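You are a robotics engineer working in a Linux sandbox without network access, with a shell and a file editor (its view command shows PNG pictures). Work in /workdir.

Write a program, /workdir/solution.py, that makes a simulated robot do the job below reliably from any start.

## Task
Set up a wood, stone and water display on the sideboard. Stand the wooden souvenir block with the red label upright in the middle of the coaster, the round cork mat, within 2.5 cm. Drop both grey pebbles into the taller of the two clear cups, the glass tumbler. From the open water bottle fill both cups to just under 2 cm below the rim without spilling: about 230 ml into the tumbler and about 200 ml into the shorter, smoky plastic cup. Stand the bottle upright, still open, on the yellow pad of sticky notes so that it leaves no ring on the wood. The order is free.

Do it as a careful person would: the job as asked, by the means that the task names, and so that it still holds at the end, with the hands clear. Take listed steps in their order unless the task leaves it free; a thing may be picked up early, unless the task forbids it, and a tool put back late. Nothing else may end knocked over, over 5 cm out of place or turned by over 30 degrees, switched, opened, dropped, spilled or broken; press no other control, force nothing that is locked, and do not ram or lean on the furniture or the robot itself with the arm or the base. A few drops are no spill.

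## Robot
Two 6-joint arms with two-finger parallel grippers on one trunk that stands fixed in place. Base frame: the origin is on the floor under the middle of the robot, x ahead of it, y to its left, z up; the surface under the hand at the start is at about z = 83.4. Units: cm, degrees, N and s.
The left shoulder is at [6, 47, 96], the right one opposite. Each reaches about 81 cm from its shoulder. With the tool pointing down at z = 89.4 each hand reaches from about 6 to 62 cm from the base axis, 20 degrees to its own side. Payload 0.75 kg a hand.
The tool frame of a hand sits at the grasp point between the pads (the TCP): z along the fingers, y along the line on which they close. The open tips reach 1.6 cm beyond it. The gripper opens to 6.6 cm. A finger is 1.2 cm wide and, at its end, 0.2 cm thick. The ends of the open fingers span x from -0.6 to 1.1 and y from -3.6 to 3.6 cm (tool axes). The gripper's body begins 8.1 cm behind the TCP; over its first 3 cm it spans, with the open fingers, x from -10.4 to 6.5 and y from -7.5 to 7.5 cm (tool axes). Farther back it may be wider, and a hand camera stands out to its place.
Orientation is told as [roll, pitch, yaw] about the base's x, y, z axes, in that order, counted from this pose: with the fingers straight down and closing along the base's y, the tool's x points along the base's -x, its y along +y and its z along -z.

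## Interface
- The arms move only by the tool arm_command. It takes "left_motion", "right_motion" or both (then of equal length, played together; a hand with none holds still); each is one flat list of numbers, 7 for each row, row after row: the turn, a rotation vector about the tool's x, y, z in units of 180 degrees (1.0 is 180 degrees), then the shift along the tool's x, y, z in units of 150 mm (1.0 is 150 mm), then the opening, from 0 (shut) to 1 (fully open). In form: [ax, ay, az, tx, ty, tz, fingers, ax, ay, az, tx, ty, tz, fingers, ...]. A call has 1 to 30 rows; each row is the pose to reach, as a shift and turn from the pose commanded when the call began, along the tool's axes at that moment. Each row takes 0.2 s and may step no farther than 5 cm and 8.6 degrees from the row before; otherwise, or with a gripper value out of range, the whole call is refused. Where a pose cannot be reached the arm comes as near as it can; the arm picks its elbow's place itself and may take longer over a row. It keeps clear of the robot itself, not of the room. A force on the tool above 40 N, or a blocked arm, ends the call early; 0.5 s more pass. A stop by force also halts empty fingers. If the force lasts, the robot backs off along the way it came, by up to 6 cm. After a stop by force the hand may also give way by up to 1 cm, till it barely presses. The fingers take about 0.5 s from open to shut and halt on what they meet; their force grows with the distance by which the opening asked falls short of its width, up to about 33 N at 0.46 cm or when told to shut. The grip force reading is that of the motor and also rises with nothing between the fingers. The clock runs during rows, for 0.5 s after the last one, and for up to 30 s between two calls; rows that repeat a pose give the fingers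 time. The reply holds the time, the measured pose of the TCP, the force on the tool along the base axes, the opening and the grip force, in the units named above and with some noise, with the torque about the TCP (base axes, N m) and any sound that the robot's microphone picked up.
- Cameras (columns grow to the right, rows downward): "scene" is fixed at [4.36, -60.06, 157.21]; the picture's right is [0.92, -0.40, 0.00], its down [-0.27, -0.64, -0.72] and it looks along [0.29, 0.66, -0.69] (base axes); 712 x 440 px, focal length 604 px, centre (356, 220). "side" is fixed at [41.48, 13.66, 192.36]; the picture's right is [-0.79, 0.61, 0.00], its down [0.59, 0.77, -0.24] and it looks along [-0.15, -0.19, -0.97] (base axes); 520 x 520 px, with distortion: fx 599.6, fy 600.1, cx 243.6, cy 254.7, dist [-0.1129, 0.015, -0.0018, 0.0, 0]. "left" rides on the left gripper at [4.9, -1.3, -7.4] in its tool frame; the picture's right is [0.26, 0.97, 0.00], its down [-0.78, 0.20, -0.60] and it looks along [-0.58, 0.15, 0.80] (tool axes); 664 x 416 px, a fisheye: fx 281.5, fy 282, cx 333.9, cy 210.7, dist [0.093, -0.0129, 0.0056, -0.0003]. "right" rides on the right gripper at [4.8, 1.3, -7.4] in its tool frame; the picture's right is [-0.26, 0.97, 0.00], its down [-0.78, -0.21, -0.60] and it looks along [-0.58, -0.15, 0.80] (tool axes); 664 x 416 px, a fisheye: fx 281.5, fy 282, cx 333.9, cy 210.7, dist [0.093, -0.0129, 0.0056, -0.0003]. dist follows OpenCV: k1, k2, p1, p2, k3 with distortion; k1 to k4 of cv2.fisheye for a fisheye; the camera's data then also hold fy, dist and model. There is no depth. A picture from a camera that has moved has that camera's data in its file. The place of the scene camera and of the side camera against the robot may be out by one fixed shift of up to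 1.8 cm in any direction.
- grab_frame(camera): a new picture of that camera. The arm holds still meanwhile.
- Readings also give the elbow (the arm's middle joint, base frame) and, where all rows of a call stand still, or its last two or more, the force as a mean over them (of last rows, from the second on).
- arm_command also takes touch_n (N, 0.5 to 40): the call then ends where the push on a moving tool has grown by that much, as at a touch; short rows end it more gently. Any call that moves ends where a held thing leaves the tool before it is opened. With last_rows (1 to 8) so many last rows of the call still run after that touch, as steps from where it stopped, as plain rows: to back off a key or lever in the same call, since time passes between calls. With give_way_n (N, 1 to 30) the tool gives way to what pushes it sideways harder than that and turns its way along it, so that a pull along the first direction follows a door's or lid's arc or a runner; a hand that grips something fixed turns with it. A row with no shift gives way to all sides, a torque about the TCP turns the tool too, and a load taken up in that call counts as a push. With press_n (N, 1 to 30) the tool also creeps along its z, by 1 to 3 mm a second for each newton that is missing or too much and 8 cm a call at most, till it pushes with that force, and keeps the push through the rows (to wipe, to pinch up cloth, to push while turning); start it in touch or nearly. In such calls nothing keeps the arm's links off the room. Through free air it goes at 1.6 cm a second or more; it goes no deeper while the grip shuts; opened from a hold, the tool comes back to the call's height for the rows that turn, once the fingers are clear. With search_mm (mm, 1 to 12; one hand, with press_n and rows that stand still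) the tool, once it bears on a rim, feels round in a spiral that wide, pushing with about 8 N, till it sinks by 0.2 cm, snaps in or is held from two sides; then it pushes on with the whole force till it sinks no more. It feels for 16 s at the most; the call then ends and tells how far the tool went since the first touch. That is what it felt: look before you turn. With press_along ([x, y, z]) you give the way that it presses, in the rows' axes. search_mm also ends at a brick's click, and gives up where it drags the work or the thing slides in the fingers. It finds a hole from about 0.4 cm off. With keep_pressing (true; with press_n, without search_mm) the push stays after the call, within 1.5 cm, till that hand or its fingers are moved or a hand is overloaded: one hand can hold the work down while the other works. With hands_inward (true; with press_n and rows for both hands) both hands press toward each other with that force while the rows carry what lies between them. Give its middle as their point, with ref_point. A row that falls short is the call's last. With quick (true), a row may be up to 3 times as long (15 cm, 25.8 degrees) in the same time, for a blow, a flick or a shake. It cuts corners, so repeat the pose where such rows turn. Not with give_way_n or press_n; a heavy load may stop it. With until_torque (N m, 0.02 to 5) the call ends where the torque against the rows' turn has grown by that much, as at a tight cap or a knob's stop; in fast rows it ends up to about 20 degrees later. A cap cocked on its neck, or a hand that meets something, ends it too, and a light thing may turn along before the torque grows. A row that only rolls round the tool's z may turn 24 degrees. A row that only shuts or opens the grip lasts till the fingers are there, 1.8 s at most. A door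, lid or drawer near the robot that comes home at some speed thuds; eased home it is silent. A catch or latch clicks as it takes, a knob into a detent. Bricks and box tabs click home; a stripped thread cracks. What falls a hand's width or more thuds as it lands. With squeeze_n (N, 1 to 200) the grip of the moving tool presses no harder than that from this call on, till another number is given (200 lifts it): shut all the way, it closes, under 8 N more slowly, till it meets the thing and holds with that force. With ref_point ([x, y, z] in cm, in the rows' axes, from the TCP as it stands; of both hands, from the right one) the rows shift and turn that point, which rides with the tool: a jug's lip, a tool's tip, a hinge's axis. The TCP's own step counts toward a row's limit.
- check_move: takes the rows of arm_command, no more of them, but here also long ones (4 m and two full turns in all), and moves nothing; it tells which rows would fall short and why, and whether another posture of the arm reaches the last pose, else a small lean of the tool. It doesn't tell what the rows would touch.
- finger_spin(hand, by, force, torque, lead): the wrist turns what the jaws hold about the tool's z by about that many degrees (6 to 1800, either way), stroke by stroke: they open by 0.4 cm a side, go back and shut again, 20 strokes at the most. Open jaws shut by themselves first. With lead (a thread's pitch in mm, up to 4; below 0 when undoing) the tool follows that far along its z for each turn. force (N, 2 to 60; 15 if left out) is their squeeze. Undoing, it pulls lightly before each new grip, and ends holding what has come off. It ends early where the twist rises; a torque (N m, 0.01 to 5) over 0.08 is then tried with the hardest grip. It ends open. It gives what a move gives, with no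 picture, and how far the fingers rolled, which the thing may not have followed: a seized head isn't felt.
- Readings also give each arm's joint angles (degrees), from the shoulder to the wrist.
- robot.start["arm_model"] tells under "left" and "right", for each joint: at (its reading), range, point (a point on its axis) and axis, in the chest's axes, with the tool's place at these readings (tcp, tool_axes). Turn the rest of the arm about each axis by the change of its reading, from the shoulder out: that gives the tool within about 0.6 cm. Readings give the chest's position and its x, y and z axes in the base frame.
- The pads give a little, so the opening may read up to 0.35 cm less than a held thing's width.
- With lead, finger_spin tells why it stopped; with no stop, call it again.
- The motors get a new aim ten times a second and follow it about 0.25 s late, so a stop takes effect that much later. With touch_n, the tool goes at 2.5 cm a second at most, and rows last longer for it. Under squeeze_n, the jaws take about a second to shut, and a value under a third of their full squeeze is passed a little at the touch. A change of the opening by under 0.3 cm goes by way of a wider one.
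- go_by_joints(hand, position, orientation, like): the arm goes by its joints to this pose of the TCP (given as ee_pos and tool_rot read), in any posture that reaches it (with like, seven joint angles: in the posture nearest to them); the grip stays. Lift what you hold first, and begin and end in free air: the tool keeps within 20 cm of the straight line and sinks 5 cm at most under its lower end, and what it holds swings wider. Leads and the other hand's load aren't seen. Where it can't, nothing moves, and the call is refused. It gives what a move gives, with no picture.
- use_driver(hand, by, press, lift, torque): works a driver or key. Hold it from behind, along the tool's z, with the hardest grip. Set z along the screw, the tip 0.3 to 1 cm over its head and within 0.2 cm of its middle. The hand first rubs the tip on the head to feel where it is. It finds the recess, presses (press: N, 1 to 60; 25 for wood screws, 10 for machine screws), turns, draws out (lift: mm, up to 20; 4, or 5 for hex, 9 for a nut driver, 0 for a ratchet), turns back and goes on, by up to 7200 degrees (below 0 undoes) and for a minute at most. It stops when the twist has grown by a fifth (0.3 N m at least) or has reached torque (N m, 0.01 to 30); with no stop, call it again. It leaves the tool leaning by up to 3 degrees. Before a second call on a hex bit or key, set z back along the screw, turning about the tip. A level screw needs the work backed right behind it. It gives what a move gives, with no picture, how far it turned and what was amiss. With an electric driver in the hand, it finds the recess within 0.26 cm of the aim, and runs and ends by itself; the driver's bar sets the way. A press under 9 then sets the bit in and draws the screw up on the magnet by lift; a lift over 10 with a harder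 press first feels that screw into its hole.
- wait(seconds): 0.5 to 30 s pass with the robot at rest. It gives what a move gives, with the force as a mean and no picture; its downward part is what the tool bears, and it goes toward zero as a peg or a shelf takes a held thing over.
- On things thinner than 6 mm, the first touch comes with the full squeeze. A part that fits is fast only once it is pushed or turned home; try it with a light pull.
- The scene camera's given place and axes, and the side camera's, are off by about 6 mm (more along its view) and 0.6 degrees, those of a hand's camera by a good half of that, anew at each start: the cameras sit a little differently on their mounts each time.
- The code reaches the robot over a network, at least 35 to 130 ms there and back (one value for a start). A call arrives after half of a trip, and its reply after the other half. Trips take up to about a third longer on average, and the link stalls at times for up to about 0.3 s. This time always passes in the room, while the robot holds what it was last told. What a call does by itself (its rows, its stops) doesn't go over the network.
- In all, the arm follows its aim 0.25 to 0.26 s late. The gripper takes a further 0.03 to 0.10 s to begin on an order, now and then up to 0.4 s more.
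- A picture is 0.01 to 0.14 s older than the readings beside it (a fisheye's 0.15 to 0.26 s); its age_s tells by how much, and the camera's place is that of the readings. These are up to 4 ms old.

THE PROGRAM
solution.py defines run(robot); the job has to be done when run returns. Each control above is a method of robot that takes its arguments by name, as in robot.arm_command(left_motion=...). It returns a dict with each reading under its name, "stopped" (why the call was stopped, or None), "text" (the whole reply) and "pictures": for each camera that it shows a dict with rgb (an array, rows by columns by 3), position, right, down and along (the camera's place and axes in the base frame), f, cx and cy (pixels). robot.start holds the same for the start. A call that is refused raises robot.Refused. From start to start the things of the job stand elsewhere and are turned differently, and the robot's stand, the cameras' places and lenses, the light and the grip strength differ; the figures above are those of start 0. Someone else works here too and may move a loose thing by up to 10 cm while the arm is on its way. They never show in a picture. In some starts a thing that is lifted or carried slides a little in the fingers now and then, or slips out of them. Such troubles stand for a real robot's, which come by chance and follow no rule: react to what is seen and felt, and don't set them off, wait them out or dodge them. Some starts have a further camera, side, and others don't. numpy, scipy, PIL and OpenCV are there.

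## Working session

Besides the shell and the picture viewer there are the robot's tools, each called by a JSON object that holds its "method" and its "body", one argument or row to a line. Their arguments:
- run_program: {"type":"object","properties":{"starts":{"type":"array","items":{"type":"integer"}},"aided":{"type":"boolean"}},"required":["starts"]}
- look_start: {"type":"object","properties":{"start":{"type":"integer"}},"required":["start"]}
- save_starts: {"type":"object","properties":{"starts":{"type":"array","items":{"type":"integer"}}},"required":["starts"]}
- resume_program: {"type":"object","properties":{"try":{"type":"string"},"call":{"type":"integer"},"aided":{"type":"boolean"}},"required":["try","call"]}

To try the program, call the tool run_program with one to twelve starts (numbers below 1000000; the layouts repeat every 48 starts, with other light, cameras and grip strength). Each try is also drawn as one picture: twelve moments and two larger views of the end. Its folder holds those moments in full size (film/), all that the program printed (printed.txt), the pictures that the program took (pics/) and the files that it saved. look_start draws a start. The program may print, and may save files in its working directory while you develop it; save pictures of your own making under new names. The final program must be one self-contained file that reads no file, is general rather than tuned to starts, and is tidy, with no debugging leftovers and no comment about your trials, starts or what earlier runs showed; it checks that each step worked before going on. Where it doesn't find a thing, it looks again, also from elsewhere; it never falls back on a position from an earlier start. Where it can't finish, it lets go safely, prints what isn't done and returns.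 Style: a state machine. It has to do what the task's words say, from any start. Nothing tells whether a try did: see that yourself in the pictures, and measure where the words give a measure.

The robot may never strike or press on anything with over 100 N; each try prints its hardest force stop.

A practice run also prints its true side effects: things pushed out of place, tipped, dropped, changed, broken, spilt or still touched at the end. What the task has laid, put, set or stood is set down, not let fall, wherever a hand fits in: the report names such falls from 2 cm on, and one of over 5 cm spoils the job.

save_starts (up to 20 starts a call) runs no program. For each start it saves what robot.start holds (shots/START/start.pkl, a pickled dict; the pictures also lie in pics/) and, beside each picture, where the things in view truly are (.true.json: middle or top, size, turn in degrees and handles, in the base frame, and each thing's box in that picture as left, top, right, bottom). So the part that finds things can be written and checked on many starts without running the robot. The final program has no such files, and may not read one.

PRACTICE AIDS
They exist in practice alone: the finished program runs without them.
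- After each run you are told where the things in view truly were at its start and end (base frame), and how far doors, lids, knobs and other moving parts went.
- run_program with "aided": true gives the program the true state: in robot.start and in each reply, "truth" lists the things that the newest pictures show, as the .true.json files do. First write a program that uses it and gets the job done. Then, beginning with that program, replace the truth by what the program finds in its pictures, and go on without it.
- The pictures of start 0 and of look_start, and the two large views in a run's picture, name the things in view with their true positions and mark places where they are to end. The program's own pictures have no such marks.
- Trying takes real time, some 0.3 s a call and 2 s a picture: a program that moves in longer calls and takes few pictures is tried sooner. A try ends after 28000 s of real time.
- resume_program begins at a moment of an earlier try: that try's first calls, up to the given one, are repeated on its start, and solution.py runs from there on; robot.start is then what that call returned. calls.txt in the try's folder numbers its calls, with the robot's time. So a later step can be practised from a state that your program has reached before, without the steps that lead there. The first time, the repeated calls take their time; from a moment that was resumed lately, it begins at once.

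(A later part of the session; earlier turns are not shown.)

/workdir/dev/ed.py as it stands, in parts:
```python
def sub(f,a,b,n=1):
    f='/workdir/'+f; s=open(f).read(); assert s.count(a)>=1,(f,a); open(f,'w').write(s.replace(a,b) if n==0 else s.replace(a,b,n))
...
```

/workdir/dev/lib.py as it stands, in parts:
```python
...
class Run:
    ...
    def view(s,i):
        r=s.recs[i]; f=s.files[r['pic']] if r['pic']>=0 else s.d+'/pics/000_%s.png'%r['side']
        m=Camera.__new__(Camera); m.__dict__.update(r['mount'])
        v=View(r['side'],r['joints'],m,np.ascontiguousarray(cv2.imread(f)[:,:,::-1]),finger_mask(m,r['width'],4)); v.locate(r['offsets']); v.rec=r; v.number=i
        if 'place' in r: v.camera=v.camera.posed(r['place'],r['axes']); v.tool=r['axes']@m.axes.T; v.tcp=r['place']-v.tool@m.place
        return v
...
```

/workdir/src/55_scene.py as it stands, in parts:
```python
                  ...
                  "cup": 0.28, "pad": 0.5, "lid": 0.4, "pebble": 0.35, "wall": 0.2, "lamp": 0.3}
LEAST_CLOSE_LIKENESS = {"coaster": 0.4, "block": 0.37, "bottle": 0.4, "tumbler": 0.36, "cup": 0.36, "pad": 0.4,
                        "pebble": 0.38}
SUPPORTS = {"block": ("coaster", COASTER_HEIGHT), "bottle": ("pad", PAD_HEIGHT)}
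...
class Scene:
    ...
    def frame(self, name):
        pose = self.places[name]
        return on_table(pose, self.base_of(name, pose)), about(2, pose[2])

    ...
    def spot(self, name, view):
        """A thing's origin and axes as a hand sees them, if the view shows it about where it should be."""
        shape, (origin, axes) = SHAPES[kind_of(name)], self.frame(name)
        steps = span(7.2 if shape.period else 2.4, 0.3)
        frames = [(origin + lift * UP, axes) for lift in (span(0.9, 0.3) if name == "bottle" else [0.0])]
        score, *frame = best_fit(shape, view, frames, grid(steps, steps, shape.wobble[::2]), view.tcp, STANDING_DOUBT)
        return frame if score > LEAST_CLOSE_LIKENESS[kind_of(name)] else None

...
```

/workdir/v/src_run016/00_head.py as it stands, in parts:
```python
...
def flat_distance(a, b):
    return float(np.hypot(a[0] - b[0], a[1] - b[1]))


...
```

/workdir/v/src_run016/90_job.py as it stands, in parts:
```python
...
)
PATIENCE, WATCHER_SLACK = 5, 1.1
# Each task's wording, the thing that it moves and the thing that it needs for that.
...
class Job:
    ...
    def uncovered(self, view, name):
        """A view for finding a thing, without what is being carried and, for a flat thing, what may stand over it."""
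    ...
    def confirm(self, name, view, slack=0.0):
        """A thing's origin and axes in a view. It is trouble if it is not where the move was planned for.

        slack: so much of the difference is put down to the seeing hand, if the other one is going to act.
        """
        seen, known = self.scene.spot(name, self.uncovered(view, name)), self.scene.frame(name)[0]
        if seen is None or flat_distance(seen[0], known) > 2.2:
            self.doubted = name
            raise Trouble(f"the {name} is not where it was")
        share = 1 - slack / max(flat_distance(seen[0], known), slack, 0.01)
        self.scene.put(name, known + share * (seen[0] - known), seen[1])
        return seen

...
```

```bash
cd /workdir && cat src/40_shapes.py; cat dev/wrap.py
```

```text
# ---------------------------------------------------------------- what the things look like

BRIGHTER = np.array([1.2, 1.2, 0.6])
REDDER = np.array([4.0, -4.0, 0.0])
YELLOWER = np.array([1.5, 1.5, -3.0])


def ring(radius, height, count, opaque=False):
    """A level circle as points, tangents and the ways from which they can be seen."""
    points, tangents = circle(radius, height, count)
    return points, tangents, np.cross(tangents, UP) * opaque


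def face(corners, normal, spacing):
    points, tangents = polyline(corners, spacing, closed=True)
    return points, tangents, np.tile(np.array(normal, float), (len(points), 1))


def level_corners(half_x, half_y, height):
    return [(half_x * i, half_y * j, height) for i, j in ((-1, -1), (1, -1), (1, 1), (-1, 1))]


def front_corners(x, right, left, low, high):
    return [(x, right, low), (x, left, low), (x, left, high), (x, right, high)]


def box(y, half_x, half_y, low, high, spacing):
    """The top and the sides of a box."""
    bottom, top = (np.array(level_corners(half_x, half_y, height)) + [0, y, 0] for height in (low, high))
    return [face(top, UP, spacing)] + [face([bottom[k - 1], bottom[k], top[k], top[k - 1]],
                                            np.cross(top[k] - top[k - 1], UP), spacing) for k in range(4)]


def border(corners, spacing=1.5):
    return polyline(corners, spacing, closed=True)[0]


def dots(radius, height, count=12):
    return circle(radius, height, count)[0]


class Shape:
    """A thing's edges and contrasts in its own frame. A pose is x, y and the turn about the vertical.

    curves: edges fixed on the thing. profiles: heights and radii of round parts, whose outline depends on the view.
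    contrasts: pairs of points, the way in which the first differ in colour from the second, and whence that shows.
    period: the turn after which it looks the same, or 0 for a round thing.
    """

    def __init__(self, curves, profiles=(), contrasts=(), period=0.0, spacing=0.9):
        self.curves, self.period = joined(*curves), period
        self.wobble = span(0.135, 0.045) if period else [0.0]
        self.contrasts = [(*contrast, UP)[:4] for contrast in contrasts]
        pieces = [polyline([(r, 0, h) for h, r in profile], spacing) for profile in profiles]
        self.slopes = joined(*pieces) if pieces else None
        self.middle = UP * np.concatenate([part[0][:, 2] for part in curves + pieces]).mean()

    def contours(self, poses, eye):
        """Points, tangents and visibility of the edges, for each pose, as seen from a place."""
        origins = on_table(poses)[:, None]
        spin = np.swapaxes(about(2, poses[:, 2]), 1, 2)
        points, tangents, normals = (part @ spin for part in self.curves)
        points = points + origins
        seen = ((eye - points) * normals).sum(-1) >= 0
        if self.slopes is None:
            return points, tangents, seen
        (radius, _, height), (flare, _, rise) = self.slopes[0].T, self.slopes[1].T
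        to_eye = eye - origins
        distance = np.hypot(to_eye[..., 0], to_eye[..., 1]) + 1e-6
        toward = to_eye * [1, 1, 0] / distance[..., None]
        cosine = (radius + flare / rise * (to_eye[..., 2] - height)) / distance
        sine = np.sqrt(np.maximum(1 - cosine ** 2, 0))
        points, tangents, seen = [points], [tangents], [seen]
        for hand in (-1, 1):
            outward = toward * cosine[..., None] + hand * np.cross(UP, toward) * sine[..., None]
            points.append(origins + outward * radius[:, None] + UP * height[:, None])
            tangents.append(outward * flare[:, None] + UP * rise[:, None])
            seen.append(sine > 0.3)
        return np.concatenate(points, 1), np.concatenate(tangents, 1), np.concatenate(seen, 1)

    def edge_sums(self, view, poses, spread):
        """How well a view's edges run along the thing's, summed over the share of them that it shows, and that share."""
        points, tangents, seen = self.contours(poses, view.camera.place)
        uv, normals = view.camera.outline(points, tangents)
        shares = (seen & view.shows(uv)) / np.maximum(seen.sum(1, keepdims=True), 1)
        return np.array([(edge_agreement(view.field(spread), uv, normals) * shares).sum(1), shares.sum(1)])

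    def contrast_sums(self, view, poses):
        """The same for the contrasts."""
        origins, spin = on_table(poses), np.swapaxes(about(2, poses[:, 2]), 1, 2)
        facing = [(unit(view.camera.place - origins) * (whence @ spin)).sum(1) > 0.12 for *_, whence in self.contrasts]
        sums = np.zeros((2, len(poses)))
        for (inner, outer, way, _), faces in zip(self.contrasts, facing):
            a, b = (view.camera.pixels(points @ spin + origins[:, None]) for points in (inner, outer))
            shares = (view.shows(a) & view.shows(b)) * (faces / np.maximum(sum(facing), 1) / len(inner))[:, None]
            sums += (np.tanh((sample(view.colours, a) - sample(view.colours, b)) @ way) * shares).sum(1), shares.sum(1)
        return sums

    def likeness(self, views, poses, slack, by_contrast=0.5):
        """About 0 where the views show nothing of the kind, up to 1 where they show the thing within slack of a pose."""
        edges, contrasts = np.zeros((2, 2, len(poses)))
        by_contrast = by_contrast if self.contrasts else 0.0
        middles = on_table(poses) + self.middle
        for view in views:
            camera = view.camera
            ranges = np.linalg.norm(middles - camera.place, axis=1)
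            framed = (np.abs(camera.pixels(middles) - camera.centre) < camera.centre + 60).all(1)
            near = np.flatnonzero(framed & (ranges < SIGHT_RANGE))
            for part in np.array_split(near, len(near) // 1000 + 1) if len(near) else ():
                if by_contrast < 1:
                    spread = np.round(2 * slack * camera.focal[0] / np.median(ranges[near])) / 2
                    edges[:, part] += self.edge_sums(view, poses[part], np.clip(spread, 1.2, 6))
                if by_contrast > 0:
                    contrasts[:, part] += self.contrast_sums(view, poses[part])
        means = [total / (shown + 0.2 * np.sqrt(len(views))) for total, shown in (edges, contrasts)]
        return (1 - by_contrast) * means[0] + by_contrast * means[1]


class Stone(Shape):
    """A grey ellipsoid."""

    def __init__(self, half_axes):
        super().__init__([ring(1.0, half_axes[2], 20)])
        self.half_axes, self.wobble = np.array(half_axes), np.arange(6) * np.pi / 6

    def contours(self, poses, eye):
        middles, stretch = on_table(poses) + self.middle, about(2, poses[:, 2]) * self.half_axes
        sight = unit(np.linalg.solve(stretch, (eye - middles)[..., None])[..., 0])
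        across = unit(np.cross(sight, [0.6, 0.8, 0.0]))
        plane = np.stack([across, np.cross(sight, across), 0 * sight], 1) @ np.swapaxes(stretch, 1, 2)
        points, tangents, _ = self.curves
        return middles[:, None] + points @ plane, tangents @ plane, np.ones((len(poses), len(points)), bool)

    def edge_sums(self, view, poses, spread):
        """Whatever is as warm in colour as wood or brass counts against it."""
        total, shown = super().edge_sums(view, poses, spread)
        red, _, blue = sample(view.colours, view.camera.pixels(on_table(poses) + self.middle)).T
        return np.array([total - 0.4 * shown * np.clip((red - blue - 0.22) / 0.25, 0, 1), shown])


SIGHT_RANGE = 58.0
TUMBLER_RIM, CUP_RIM = (9.2, 3.88), (7.5, 3.7)
BOTTLE_PROFILE = [(0.6, 3.15), (13.2, 3.15), (14.3, 2.95), (18.9, 1.28)]
BOTTLE_HEIGHT, MOUTH_RADIUS = 21.3, 1.15
COASTER_HEIGHT, PAD_HEIGHT, PEBBLE_HEIGHT = 0.6, 1.0, 1.3
HEADSTOCK_Y = -3.9
LABEL = border(front_corners(-2.5, -3.6, 3.6, 1.4, 2.6))
OVER_LABEL = border(level_corners(0.6, 3.6, 4)) - 1.3 * AHEAD
BLOCK_TOP = border(level_corners(1.8, 4.3, 4), 2.2)

SHAPES = {
    "coaster": Shape([ring(4.97, 0.5, 40)], contrasts=[(dots(4.2, 0.6), dots(5.9, 0.3), BRIGHTER),
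                                                       (dots(2.5, 0.6), dots(6.5, 0.3), BRIGHTER)]),
    "pad": Shape([face(level_corners(3.8, 3.8, 0.75), UP, 0.8)], period=np.pi / 2,
                 contrasts=[(dots(3.0, 1.0), dots(6.2, 0.5), YELLOWER + BRIGHTER / 3),
                            (dots(2.2, 1.0), dots(6.6, 0.5), YELLOWER + BRIGHTER / 3)]),
    "block": Shape([*box(0, 2.5, 5, 0, 4, 0.9), face(front_corners(-2.5, -4.6, 4.6, 0.4, 3.6), -AHEAD, 1.2),
                    *box(HEADSTOCK_Y, 0.5, 1.2, 8.4, 12.5, 1.0), *box(HEADSTOCK_Y, 0.45, 0.8, 4.0, 8.4, 1.5)[1::2]],
                   period=2 * np.pi,
                   contrasts=[(LABEL, OVER_LABEL, REDDER, -AHEAD),
                              (LABEL * [-1, 1, 1], OVER_LABEL * [-1, 1, 1], -REDDER, AHEAD),
                              (BLOCK_TOP, BLOCK_TOP * [3.0, 1.7, 0.5], BRIGHTER)]),
    "tumbler": Shape([ring(TUMBLER_RIM[1], TUMBLER_RIM[0], 44), ring(3.4, 0.1, 24, opaque=True)],
                     [[(1.0, 3.55), (8.6, 3.9)]]),
    "cup": Shape([ring(CUP_RIM[1], CUP_RIM[0], 36), ring(3.2, 0.1, 24, opaque=True)], [[(0.6, 3.25), (7.2, 3.72)]]),
    "bottle": Shape([ring(radius, height, count, opaque=True) for radius, height, count in (
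        (2.9, 0.2, 20), (3.15, 6.22, 20), (3.15, 6.6, 16), (3.15, 11.35, 28), (1.55, 19.85, 16), (1.55, 20.2, 16))],
        [BOTTLE_PROFILE]),
    "pebble": Stone((1.27, 1.03, PEBBLE_HEIGHT / 2)),
    "lid": Shape([ring(1.55, 1.0, 20)], contrasts=[(dots(0.9, 1.3), dots(2.8, 0.6), YELLOWER)]),
    "wall": Shape([face([(0, -16, 0), (0, 16, 0)], UP, 1.0)],
                  contrasts=[(border([(3, -16, 0), (3, 16, 0)]), border([(-1.2, -16, 0), (-1.2, 16, 0)]), BRIGHTER)]),
    "lamp": Shape([face(front_corners(0, -0.7, 0.7, 2, 30), (0, 0, 0), 1.5)],
                  contrasts=[(border([(0, y, 2), (0, y, 30)]), border([(0, 0, 2), (0, 0, 30)]), BRIGHTER) for y in (-2.2, 2.2)]),
    "trophy": Shape([ring(2.95, 3.0, 16)], [[(0.3, 3.0), (2.6, 3.0)], [(4.0, 1.8), (7.0, 0.55), (9.5, 0.85), (11.0, 0.4), (15.0, 0.4)]],
                    contrasts=[(dots(1.0, 17.3, 8), dots(3.2, 17.3, 8), YELLOWER), (dots(1.0, 4.6, 8), dots(3.0, 4.6, 8), YELLOWER)]),
    "chest": Shape([face(front_corners(-6.75, -11, 11, 0.2, 12), (0, 0, 0), 1.2)],
                   contrasts=[(border(front_corners(-6.75, -9.5, 9.5, 2, 10.5), 3), border(front_corners(-6.75, -9.5, 9.5, 2, 10.5), 3) * [1, 1.35, 1.9] - [0, 0, 5.6], REDDER)]),
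}


def peaks(spots, scores, apart, count):
    """The numbers of the best spots that lie apart from each other."""
    chosen, scores = [], scores.copy()
    for _ in range(count):
        chosen.append(np.argmax(scores))
        scores[np.linalg.norm(spots - spots[chosen[-1]], axis=1) < apart] = -np.inf
    return chosen


def search(shape, views, places, count=6, yaw=None):
    """The likeliest poses of a thing near the places, and near a yaw if one is given, with their likeness."""
    turns = np.arange(0, shape.period - 0.01, np.pi / 12) if yaw is None else yaw + span(np.pi / 4, np.pi / 12)
    if shape.period:
        coarse = places[::3]
        poses = np.c_[np.repeat(coarse, len(turns[::2]), 0), np.tile(turns[::2], len(coarse))]
        seeds = poses[peaks(poses[:, :2], shape.likeness(views, poses, 0, by_contrast=1), 3.0, count)]
    else:
        poses = np.c_[places, np.zeros(len(places))]
        seeds = poses[peaks(places, shape.likeness(views, poses, 0.33), 2.5, count)]
    found = []
    for pose in seeds:
        for reach, step in ((3.0, 1.0), (1.0, 0.5)) if shape.period else ():
            poses = [pose[0], pose[1], 0] + grid(span(reach, step), span(reach, step), turns)
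            pose = poses[np.argmax(shape.likeness(views, poses, 0.7 * step))]
        poses = pose + grid(span(0.6, 0.15), span(0.6, 0.15), shape.wobble)
        scores = shape.likeness(views, poses, 0.16)
        found.append((float(scores.max()), poses[np.argmax(scores)]))
    return sorted(found, key=lambda entry: -entry[0])


def fit(shape, view, origin, axes, pivot, doubt, reach):
    """Lay a thing's edges on those of one picture. Gives its origin and axes as that hand sees them.

    doubt: how far it may be turned about the pivot (radians) and shifted, and moved and turned on its own base.
    reach: how far from the guess its edges may lie, in cm.
    """
    scale = np.repeat(doubt, (3, 3, 2, 1))

    def posed(x):
        swing, shift, (dx, dy, spin) = turn(x[:3] * scale[:3]), x[3:6] * scale[3:6], x[6:] * scale[6:]
        return pivot + swing @ (origin + axes @ [dx, dy, 0] - pivot) + shift, swing @ axes @ about(2, spin)

    x = np.zeros(9)
    distance = np.linalg.norm(origin + axes @ shape.middle - view.camera.place)
    for pixels in np.geomspace(max(reach * view.camera.focal[0] / distance, 3.0), 2.0, 5):
        camera = view.within(*posed(x)).camera
        points, tangents, seen = (part[0] for part in shape.contours(np.zeros((1, 3)), camera.place))
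        uv, normals = camera.outline(points, tangents)
        seen = seen & view.shows(uv)
        points, uv, normals, steps = points[seen] - TABLE * UP, uv[seen], normals[seen], span(pixels, 0.25)
        if len(points) < 6:
            break
        strength = edge_strength(view.tensor, uv[:, None] + normals[:, None] * steps[:, None], normals[:, None])
        best = (np.sqrt(strength) * np.exp(-0.5 * (steps / pixels) ** 2)).argmax(1)
        found = uv + normals * steps[best, None]
        weight = np.minimum(strength.max(1) / 0.03, 1) * (best > 0) * (best < len(steps) - 1)

        def misfit(x):
            place, spin = posed(x)
            errors = ((view.camera.pixels(place + points @ spin.T) - found) * normals).sum(1) / max(pixels / 3, 1.0)
            return np.r_[0.6 * weight * errors / np.sqrt(1 + errors ** 2 / 3), x]

        x = least_squares(misfit, x, max_nfev=10).x
    return posed(x)


def best_fit(shape, view, frames, poses, pivot, doubt):
    """Likeness, origin and axes of a thing's best fit to a close view, tried at poses in each of some frames."""
    scores = np.concatenate([shape.likeness([view.within(*frame)], poses, 0.25, 0.2) for frame in frames])
    origins = np.concatenate([origin + poses[:, :2] @ axes[:, :2].T for origin, axes in frames])
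    spins = np.concatenate([axes @ about(2, poses[:, 2]) for _, axes in frames])
    spots, astray = np.c_[origins, 8 * spins[:, 0]], np.linalg.norm(origins - np.median(origins, 0), axis=1)
    chosen = set(peaks(spots, scores, 0.8, 4) + peaks(spots, scores - 0.12 * astray, 0.45, 5))
    fits = [fit(shape, view, origins[k], spins[k], pivot, doubt, 0.35) for k in chosen]
    scores = [shape.likeness([view.within(*frame)], np.zeros((1, 3)), 0.08, 0.2)[0] for frame in fits]
    return max(scores), *fits[int(np.argmax(scores))]


# ======== DEV WRAPPER (not part of the final program)
import pickle, time, traceback
np.set_printoptions(precision=2, suppress=True, linewidth=200)
LOG = dict(views=[], events=[], moves=[])
DEV = dict(state=None, truth=None, job=None, calls=0, last={})
TRUE_NAMES = {'block': 'wooden souvenir block', 'bottle': 'water bottle', 'cup': 'clear pen cup', 'pad': 'sticky notes', 'trophy': 'brass trophy', 'chest': 'keepsake chest'}
def _out(*a):
    with open('dev.txt', 'a') as f: print('%3d %5.1f' % (DEV['calls'], max(h.time for h in DEV['job'].hands) if DEV['job'] else 0), *a, file=f)
def _true(name, near):
    c = [t for t in DEV['truth'] or [] if t['name'] == TRUE_NAMES.get(name, kind_of(name)) and 'centre' in t]
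    if not c: return None
    t = min(c, key=lambda t: flat_distance(t['centre'], near)); p = np.array(t['centre'][:2] + [t['foot_top_z'][0]], float)
    if name == 'block': p += about(2, np.radians(t['yaw'] + 90)) @ [0, .9, 0]
    return p, t
class _Robot:
    def __init__(s, r): s.r = r; s.start = r.start; s.Refused = r.Refused; DEV['truth'] = r.start.get('truth')
    def __getattr__(s, n):
        def call(**k):
            rep = getattr(s.r, n)(**k); DEV['calls'] += 1
            if n == 'grab_frame':
                DEV['truth'] = rep.get('truth'); DEV['pic'] = DEV.get('pic', -1) + 1
                for t in DEV['truth'] or []:
                    if 'size' in t and 'centre' in t:
                        key = t['name'] + str(round(max(t['size'][:2]), 0) if t['name'] == 'pebble' else ''); old = DEV['last'].get(key)
                        held = any(h.load and TRUE_NAMES.get(h.load, kind_of(h.load)) == t['name'] for h in DEV['job'].hands)
                        if old and not held and np.linalg.norm(np.subtract(old, t['centre'])) > .25: _out('   TRUTH MOVED', key, old, '->', t['centre'], 'tilt', t['tilt'])
                        DEV['last'][key] = t['centre']
            else:
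                extra = [l for l in rep['text'].split('\n') if l.strip() and not l.startswith(('left_', 'right_', 'chest', 't:', 'right joints', 'left joints'))]
                if extra or rep['stopped']: _out('   TEXT', rep['stopped'], extra)
            return rep
        return call
def _wrap(cls, name, after=None, before=None):
    f = getattr(cls, name)
    def g(*a, **k):
        if before: before(*a, **k)
        r = f(*a, **k)
        if after: after(r, *a, **k)
        return r
    g.__name__ = name; setattr(cls, name, g)
def _state(n):
    def b(job): DEV['state'] = n; DEV['job'] = job; _out('==', n, job.task)
    _wrap(Job, n, before=b)
for _n in 'survey recover pick_block place_block pick_pebble drop_pebble check_pebble pick_bottle aim_bottle pour check_level place_bottle check_stand put_back finish'.split():
    if hasattr(Job, _n): _state(_n)
def _view(v, hand, pic):
    job = DEV['job']; v.number = len(LOG['views']); DEV['views'] = DEV.get('views', []) + [v] if DEV['state'] == 'survey' else DEV.get('views', [])
    LOG['views'].append(dict(side=v.side, joints=v.joints, mount=dict(v.mount.__dict__), width=hand.width, offsets=hand.offsets.copy(), pic=DEV.get('pic', -1), state=DEV['state'], task=job.task,
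        truth=DEV['truth'], places={k: p.copy() for k, p in job.scene.places.items()}, t=max(h.time for h in job.hands), call=DEV['calls'], loads={h.side: (h.load, h.grip, h.joints) for h in job.hands}))
_wrap(Hand, 'view_of', _view)
def _survey(r, S, views):
    DEV.pop('found')
    for v in views: LOG['views'][v.number].update(place=v.camera.place, axes=v.camera.axes)
    o = ''
    for n, p in S.places.items():
        t = [e for w in LOG['views'] for e in w['truth'] or []]; keep = DEV['truth']; DEV['truth'] = t; t = _true(n, p); DEV['truth'] = keep
        o += ' %s %.2f%s' % (n, SHAPES[kind_of(n)].likeness(views, p[None], .16)[0], (p[:2] - t[0][:2]).round(1) if t else '@%s' % p[:2].round(1))
    _out('  ', o[:170]); _out('  ', o[170:]); _out('   offsets', [np.degrees(h.offsets).round(1) for h in DEV['job'].hands])
_wrap(Scene, 'survey', _survey)
_wrap(Scene, 'candidates', lambda r, *a, **k: DEV.update(found=(DEV.get('found', '') if DEV['state'] != 'survey' else '') + ''.join(' %.2f%s' % (s, p.round(1)) for s, p in r[:3]) + ';'))
def _spot(r, S, name, view):
    t = _true(name, S.places[name]); LOG['events'].append(dict(kind='spot', name=name, view=view.number, result=r))
    _out('   spot', name, 'v%d' % view.number, view.side, 'range %.0f' % np.linalg.norm(view.camera.place - on_table(S.places[name])), 'scores', np.array(DEV['scores'][-5:]),
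         *(('err', r[0] - t[0]) if r and t else ('at', r[0], 'by', r[0] - S.frame(name)[0]) if r else ('NONE',)), *(('yaw %.0f tilt %.1f' % (heading_of(r[1][:, 0]), tilt_of(r[1])),) if r else ()))
_wrap(Shape, 'likeness', lambda r, *a, **k: DEV.update(scores=DEV.get('scores', [])[-4:] + [r[0]]) if len(r) == 1 else None)
def _refind(r, S, name, views, reach, *a, **k):
    t = _true(name, S.places[name]); _out('   refind', name, [v.number for v in views], DEV.pop('found'), '->', S.places[name], 'truth', t and t[0])
_wrap(Scene, 'refind', _refind)
_wrap(Scene, 'spot', _spot)
def _cmd(hand, *a, **k): pass
_command = Hand.command
def command(hand, aims, **k):
    try: return _command(hand, aims, **k)
    finally: LOG['moves'].append(dict(side=hand.side, call=DEV['calls'], t=hand.time, state=DEV['state'], aim=hand.aim.copy(), readings=hand.readings.copy(), target=hand.target.copy(), offsets=hand.offsets.copy(), width=hand.width, force=hand.force, rows=len(aims)))
Hand.command = command
def _err(hand): return 'err %s %.1fdeg F %s w %.2f' % (hand.pose[0] - hand.goal[0], np.degrees(np.linalg.norm(turn_of(hand.pose[1] @ hand.goal[1].T))), hand.force.round(0), hand.width)
for _n in ('touch_down', 'grasp', 'release'):
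    _wrap(Hand, _n, lambda r, hand, *a, _n=_n, **k: _out('  ', _n, hand.side, _err(hand), *(('above %s' % (hand.pose[0] - a[0]),) if _n == 'touch_down' else ())))
def _held(r, hand, view):
    g, s = DEV['grip'], hand.grip; o, ax = hand.held_pose(); t = _true(hand.load, o); mid = o + ax @ ([0, 0, 10.65] if hand.load == 'bottle' else [0, -.9, 6.25])
    LOG['events'].append(dict(kind='held', name=hand.load, view=view.number, grip=g, seen=s, frame=(o, ax)))
    _out('   held v%d' % view.number, np.array(DEV['scores'][-5:]), 'change', g[1].T @ (s[0] - g[0]), np.degrees(turn_of(g[1].T @ s[1])).round(1), 'tilt %.1f' % tilt_of(ax), 'w %.2f' % hand.width, *(('true tilt', t[1]['tilt'], 'centre err', mid - t[1]['centre']) if t else ()))
_wrap(Hand, 'check_grip', _held, lambda hand, view: DEV.update(grip=hand.grip))
_wrap(Scene, 'pebbles_inside', lambda r, S, view: _out('   inside v%d' % view.number, r))
def _gauge(r, G, name, view, origin, axes): LOG['events'].append(dict(kind='gauge', name=name, view=view.number, origin=origin, axes=axes))
_wrap(Gauge, '__init__', _gauge)
def _weigh(r, W, name, levels, scores, calm):
    h = DEV['job'].right; t = _true('bottle', h.pose[0])
    _out('   level v%d' % (len(LOG['views']) - 1), 'tilt %.1f' % tilt_of(h.held_pose()[1]), t[1]['tilt'] if t else '', 'peak %.2f (%.2f)' % (levels[np.argmax(scores)], scores.max()), 'est %.2f+-%.2f' % (level_of(name, np.median(W.poured[name])), level_of(name, W.poured[name]).std()), 'bias %.1f ease %.0f content %.0f' % (W.bias.mean(), W.ease.mean(), W.content.mean()), 'prior %.2f' % DEV['prior'], 'calm' if calm else '')
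    LOG['events'].append(dict(kind='weigh', name=name, view=len(LOG['views']) - 1))
_wrap(Water, 'weigh', _weigh, lambda W, name, *a, **k: DEV.update(prior=level_of(name, np.median(W.poured[name]))))
_wrap(Water, 'run', lambda r, W, name, *a: LOG['events'].append(dict(kind='run', name=name, args=a, t=DEV['job'].right.time)))
_or = Choice.or_trouble
def or_trouble(c, what): _out('   choice', what, 'cost %.1f' % c.cost, np.round(c.values, 2), 'q', np.degrees(c.joints[0]).round(0)); return _or(c, what)
Choice.or_trouble = or_trouble
_print = print
def print(*a, **k):
    _print(*a, **k)
    if 'file' not in k: _out('!!', *a)
def run(robot):
    t0 = time.time()
    try: Job(_Robot(robot)).run()
    except Exception: print(traceback.format_exc())
    finally:
        pickle.dump(LOG, open('log.pkl', 'wb')); _out('real %.0f s, cpu %.0f s, pictures %d' % (time.time() - t0, time.process_time(), len(LOG['views'])))
```

```bash
cd /workdir && python - <<'E'
exec(open('/workdir/dev/ed.py').read())
sub('55_scene.py','"block": 0.37, "bottle": 0.4','"block": 0.39, "bottle": 0.4')
sub('55_scene.py','"pebble": 0.38}','"pebble": 0.42}')
sub('90_job.py','PATIENCE, WATCHER_SLACK = 5, 1.1','PATIENCE, WATCHER_SLACK = 5, 0.045')
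sub('90_job.py','''        slack: so much of the difference is put down to the seeing hand, if the other one is going to act.
        """
        seen, known = self.scene.spot(name, self.uncovered(view, name)), self.scene.frame(name)[0]
        if seen is None or flat_distance(seen[0], known) > 2.2:
''','''        slack: so much difference for each cm of range is put down to the seeing hand, if the other one is going to act.
        """
        seen, known = self.scene.spot(name, self.uncovered(view, name)), self.scene.frame(name)[0]
        slack *= np.linalg.norm(view.camera.place - known)
        if seen is None or flat_distance(seen[0], known) > 2.2 + slack / 2:
''')
E
./build.sh && (timeout 560 python dev/mock.py 0-47 1 q move > v/mock_move.txt 2>&1 &  timeout 560 python dev/mock.py 0-47 1 q slip > v/mock_slip.txt 2>&1; wait); tail -n 25 v/mock_move.txt | cut -c1-220; echo; tail -n 25 v/mock_slip.txt | cut -c1-220
```

```text
2100 lines
 0/1 ok   t321 cpu 11 pics45 pitch 8 tilt45 gap(-0.6, 'tumbler', 'pick_pebble', 'right') cost(4, 'watch the pad') 2 (moved tumbler) | drop_pebble:tumbler is not where it was.
18/1 FAIL t327 cpu 10 pics42 pitch25 tilt45 gap(1.3, 'tumbler', 'pour', 'right') cost(2000, 'set the block down') 7 (moved coaster) | place_block:coaster is not where it was. | place_block:no room to set block down.
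33/1 ok   t318 cpu 12 pics45 pitch 8 tilt45 gap(-2.4, 'tumbler', 'pick_pebble', 'right') cost(4, 'watch the pad') 2 (moved tumbler) | drop_pebble:tumbler is not where it was.
36/1 ok   t332 cpu 12 pics45 pitch10 tilt45 gap(-1.1, 'bottle', 'pick_pebble', 'right') cost(27, 'grasp the pebble') 2 (moved pebble 2) | pick_pebble:pebble 2 is not where it was.
41/1 ok   t341 cpu 12 pics45 pitch 9 tilt47 gap(-0.9, 'tumbler', 'pick_pebble', 'right') cost(6, 'watch the cup') 2 (moved tumbler) | drop_pebble:tumbler is not where it was.

19/1 FAIL t319 cpu 12 pics41 pitch 8 tilt45 gap(2.0, 'tumbler', 'pour', 'right') cost(137, 'grasp the pebble') 7 (slip) | drop_pebble:pebble 1 slipped out of fingers. | pick_pebble:no room to grasp pebble.
26/1 ok   t345 cpu 14 pics47 pitch 9 tilt45 gap(-2.5, 'tumbler', 'recover', 'right') cost(6, 'look for the pebble 1') 2 (slip) | drop_pebble:pebble 1 slipped out of fingers.
36/1 ok   t370 cpu 15 pics49 pitch10 tilt45 gap(-0.6, 'bottle', 'pick_pebble', 'right') cost(27, 'grasp the pebble') 2 (slip) | aim_bottle:bottle slipped out of fingers.
37/1 ok   t330 cpu 13 pics47 pitch17 tilt45 gap(-2.5, 'tumbler', 'recover', 'right') cost(5, 'look for the pebble 2') 2 (slip) | drop_pebble:pebble 2 slipped out of fingers.Traceback (most recent call last):
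  File "<stdin>", line 2, in <module>
  File "<string>", line 2, in sub
FileNotFoundError: [Errno 2] No such file or directory: '/workdir/55_scene.py'
```

```bash
cd /workdir && cat dev/mock.py | cut -c1-260
```

```text
# kinematic mock: python dev/mock.py starts(seq like 0-47 or 3,5) seed [v] [move] [slip]
import os
os.environ['OMP_NUM_THREADS']=os.environ['OPENBLAS_NUM_THREADS']='1'
exec(open('/workdir/dev/lib.py').read())
import traceback, multiprocessing, builtins
cv2.setNumThreads(1)
M=dict()
def out(*a):
    M['log'].append(' '.join(str(x) for x in a))
    if M['v']: builtins.print(*a)
def print(*a): out('!!',*a); M['said'].append(M['state']+':'+str(a[0]))
class Refused(Exception): pass
class FakeRobot:
    Refused=Refused
    def __init__(s,st): s.start=st
class FakeView:
    def __init__(s,hand):
        s.side=hand.side; s.tcp,s.tool=hand.pose; s.camera=hand.mount.carried(s.tcp,s.tool); s.truth={k:v.copy() for k,v in M['truth'].items() if k not in M['held'].values()}
    def hiding(s,*a): return s
    def sees(s,name):
        if name not in s.truth: return False
        c=SHAPES[kind_of(name)].contours(s.truth[name][None],s.camera.place)[0][0]
        return ((np.linalg.norm(c-s.camera.place,axis=1)<62)&(np.abs(s.camera.pixels(c)-s.camera.centre)<s.camera.centre-4).all(1)).mean()>.3
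calibrate_mount=lambda m,rgb:m
def calibrate_arms(views): return {s:np.zeros(6) for s in SHOULDERS}
Hand.view_of=lambda h,p:FakeView(h)
def look(h,still=True):
    if still: h.rest(.7)
    M['pics']+=1; return FakeView(h)
Hand.look=look
def noise(sd): return M['rng'].normal(0,sd,2)
def survey(S,views):
    S.places={k:p+np.r_[noise(.3),0] for k,p in M['truth'].items()}
    if M['rng'].random()<.7: S.places['pebble 1'],S.places['pebble 2']=S.places['pebble 2'],S.places['pebble 1']; T=M['truth']; T['pebble 1'],T['pebble 2']=T['pebble 2'],T['pebble 1']
Scene.survey=survey
def spot(S,name,view):
    if not view.sees(name) or flat_distance(view.truth[name],S.places[name])>(7 if name=='block' else 2.2): return None
    p=view.truth[name]+np.r_[noise(.2),0]
    return on_table(p,S.base_of(name,p)),about(2,p[2])
Scene.spot=spot
def refind(S,name,views,reach,unturned=False):
    if any(v.sees(name) for v in views) and flat_distance(M['truth'][name],S.places[name])<reach:
        S.places[name]=M['truth'][name]+np.r_[noise(.25),0]; return True
    return False
Scene.refind=refind
Scene.pebbles_inside=lambda S,v:M['inside']
def check_grip(h,view):
    if not M.get('slid'):
        M['slid']=True; o,a=h.grip; r=M['rng']; t=turn(np.radians(r.normal(0,[1,3,1]))); h.grip=(t@(o-a[:,2]*abs(r.normal(0,.6))),t@a)
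Hand.check_grip=check_grip
WIDTH={'bottle':5.9,'pebble':2.1}
def command(h,aims,**k):
    if not np.isfinite(aims).all(): raise Exception('nan')
    P,A,_=forward(h.side,np.vstack([h.aim,aims]))
    if len(aims)>30 or np.linalg.norm(np.diff(P,axis=0),axis=1).max()>5 or np.degrees(np.linalg.norm(turn_of(A[1:]@np.swapaxes(A[:-1],1,2)),axis=1)).max()>8.6: out('ROW TOO LONG'); M['said'].append('ROW')
    spare=np.degrees(np.minimum(aims-JOINT_RANGES[:,0],JOINT_RANGES[:,1]-aims).min())
    if spare<-.5 or np.abs(aims[:,4]).min()<.12: M['said'].append('LIMIT %s %.0f q5 %.0f'%(M['state'],spare,np.degrees(np.abs(aims[:,4]).min())))
    M['t']+=.2*len(aims)+.6; M['calls']+=1; job=M['job']
    body=h.body; skip=list(M['held'].values())+M['near']
    for n,p in M['truth'].items():
        if n in skip or (n=='tumbler' and M['state']=='drop_pebble' and flat_distance(P[-1],p)<2.5 and flat_distance(P[0],p)<4): continue
        if M['state']=='survey' and n=='chest': continue
        g=(Obstacles({n:p}).distance(body.centres(aims))-body.radii).min()
        if g<M['gap'][0] and not (n in('coaster','pad') and h.load): M['gap']=(round(float(g),1),n,M['state'],h.side)
    g=(Obstacles({},job.other(h).room).distance(body.centres(aims))-body.radii).min()
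    if g<M['gap'][0]: M['gap']=(round(float(g),1),'arm',M['state'],h.side)
    if h.load=='bottle' and M['state'] not in('pour','check_level'):
        B=A@h.grip[1]; M['pitch']=max(M['pitch'],np.abs(np.degrees(np.arcsin((A[:,:,1]*np.cross(B[:,:,2],UP)).sum(1)))).max()); M['tilt']=max(M['tilt'],np.degrees(np.arccos(B[:,2,2].clip(-1,1))).max())
    h.aim=aims[-1]; h.readings=aims[-1].copy(); h.time=M['t']; tcp=h.pose[0]
    if M['held'].get(h.side):
        n=M['held'][h.side]
        if h.opening>h.width+.3 or (M['slip'] and h.load and M['rng'].random()<M['slip']):
            del M['held'][h.side]; o,a=h.held_pose()
            if h.load: out('SLIP',n); M['said'].append('(slip)'); o=o+np.r_[noise(1.5),0]; M['slip']=0
            M['truth'][n]=np.r_[o[:2],np.radians(heading_of(a[:,0]))]; M['near']=M['near']+[n]
            if kind_of(n)=='pebble' and flat_distance(o,M['truth']['tumbler'])<3: M['inside']+=1; del M['truth'][n]
            h.width=h.opening
    elif h.opening==0 and h.width>0:
        n=min((n for n in M['truth'] if kind_of(n) in('block','bottle','pebble')),key=lambda n:flat_distance(M['truth'][n],tcp))
        if flat_distance(M['truth'][n],tcp)<5: M['held'][h.side]=n; M['slid']=False; h.width=WIDTH.get(kind_of(n),1.0 if tcp[2]>TABLE+8 else 5.0)
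        else: h.width=0.
    else: h.width=h.opening
    if h.load and not h.holds: raise Trouble(f'the {h.load} slipped out of the fingers')
Hand.command=command
def take_posture(h,j): h.readings=j.copy(); h.aim,h.target,h.halted=j,j,False; M['t']+=2; M['calls']+=1
Hand.take_posture=take_posture
def touch_down(h,place,axes,early,*a,**k): h.line(place+(early+.4)*UP,axes,step=1.); h.line(place,axes); M['t']+=8
Hand.touch_down=touch_down
class Gauge:
    levels=None
    def __init__(s,*a): pass
    def scores(s,v,room): pass
def pour(job):
    job.tip(70,3.); job.tip(90 if job.task=='tumbler' else 100,8.); job.tip(80,8.); job.tip(45,4.); job.water.poured[job.task][:]=volume_at(job.task,RIMS[job.task][0]-FREEBOARD); M['t']+=30; M['filled'].append(job.task)
    return job.check_level
Job.pour=pour; Water.weigh=Water.run=lambda *a,**k:None
_heads=head_table(); head_table=lambda:_heads
def shove():
    name=M['move']; T=M['truth']
    for _ in range(200):
        p=T[name]+np.r_[heading_vector(M['rng'].uniform(0,360))[:2]*M['rng'].uniform(4,10),0]
        if p[0]>T['wall'][0]-32 and Obstacles(wo(T,name)).distance(on_table(p,.2)[None])[0]>FOOTPRINTS[kind_of(name)]+(3 if name=='block' else 1.5): T[name]=p; M['said'].append(f'(moved {name})'); break
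    M['move']=None
def state(n):
    f=getattr(Job,n)
    def g(job):
        M['state']=n; M['job']=job; out('%5.0f'%M['t'],'==',n,job.task)
        if n.startswith(('pick','drop')): M['near']=[TASKS[job.task][1]] if n.startswith('pick') else []
        elif n in('aim_bottle','place_bottle','place_block','finish'): M['near']=[]
        if M['move'] and job.task and M['move'] in TASKS[job.task][1:] and M['move'] not in M['held'].values() and n.startswith(('pick','place','drop','aim')): shove()
        if len(M['log'])>1500: raise Exception('endless')
        return f(job)
    g.__name__=n; setattr(Job,n,g)
for n in 'survey recover pick_block place_block pick_pebble drop_pebble check_pebble pick_bottle aim_bottle pour check_level place_bottle check_stand put_back finish'.split():
    if hasattr(Job,n): state(n)
_or=Choice.or_trouble
def or_trouble(c,what):
    out('      choice',what,'cost %.1f'%c.cost,np.round(c.values,2),'q',np.degrees(c.joints[0]).round(0)); M['cost']=max(M['cost'],(round(c.cost),what)); return _or(c,what)
Choice.or_trouble=or_trouble
def one(a):
    s,seed=a; rng=np.random.default_rng(s+1000*seed); T=true_places(s)
    if 'lid' not in T: T['lid']=T['chest']+[-3.7,-59.8,0]
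    for n in NEEDED: T[n]=T[n]+np.r_[rng.normal(0,.25,2),0]
    T['lamp']=np.array([T['wall'][0]-8.3,min(-48.5,T['lid'][1]-4.5,min(T[n][1] for n in NEEDED)-12),0])
    M.update(rng=rng,truth=T,first=dict(T),held={},near=[],log=[],said=[],t=0,calls=0,pics=0,inside=0,gap=(9,),cost=(0,''),v='v' in sys.argv,state='',filled=[],pitch=0,tilt=0,
             slip=.03*('slip' in sys.argv),move=NEEDED[rng.integers(8)] if 'move' in sys.argv else None)
    t0=time.process_time(); st=load(int(rng.integers(60)) if seed else s)[0]
    try: job=M['job']=Job(FakeRobot(st)); job.run()
    except Exception: M['said'].append(traceback.format_exc())
    ok=M['inside']==2 and len(set(M['filled']))==2 and flat_distance(T['block'],T['coaster'])<2.5 and flat_distance(T['bottle'],T['pad'])<1.5 and not M['held']
    said=[]; [said.append(x) for x in M['said'] if x not in said]
    return ok,M['gap'][0],len(M['said']),'%2d/%d %s t%3.0f cpu%3.0f pics%2d pitch%2.0f tilt%2.0f gap%s cost%s %d %s'%(s,seed,'ok  ' if ok else 'FAIL',M['t'],time.process_time()-t0,M['pics'],M['pitch'],M['tilt'],M['gap'],M['cost'],len(M['said']),' | '.join(x fo
def seq(a): return [x for p in a.split(',') for x in (range(int(p.split('-')[0]),int(p.split('-')[-1])+1))]
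if __name__=='__main__':
    jobs=[(s,k) for k in seq(sys.argv[2]) for s in seq(sys.argv[1])]; bad=0
    with multiprocessing.Pool(2) as P:
        for ok,gap,said,line in (P.imap(one,jobs) if len(jobs)>1 else map(one,jobs)):
            bad+=not ok
            if 'q' not in sys.argv or not ok or gap<0 or said>('move' in sys.argv or 'slip' in sys.argv)*3: builtins.print(line,flush=True)
    builtins.print('failed',bad,'of',len(jobs))
```

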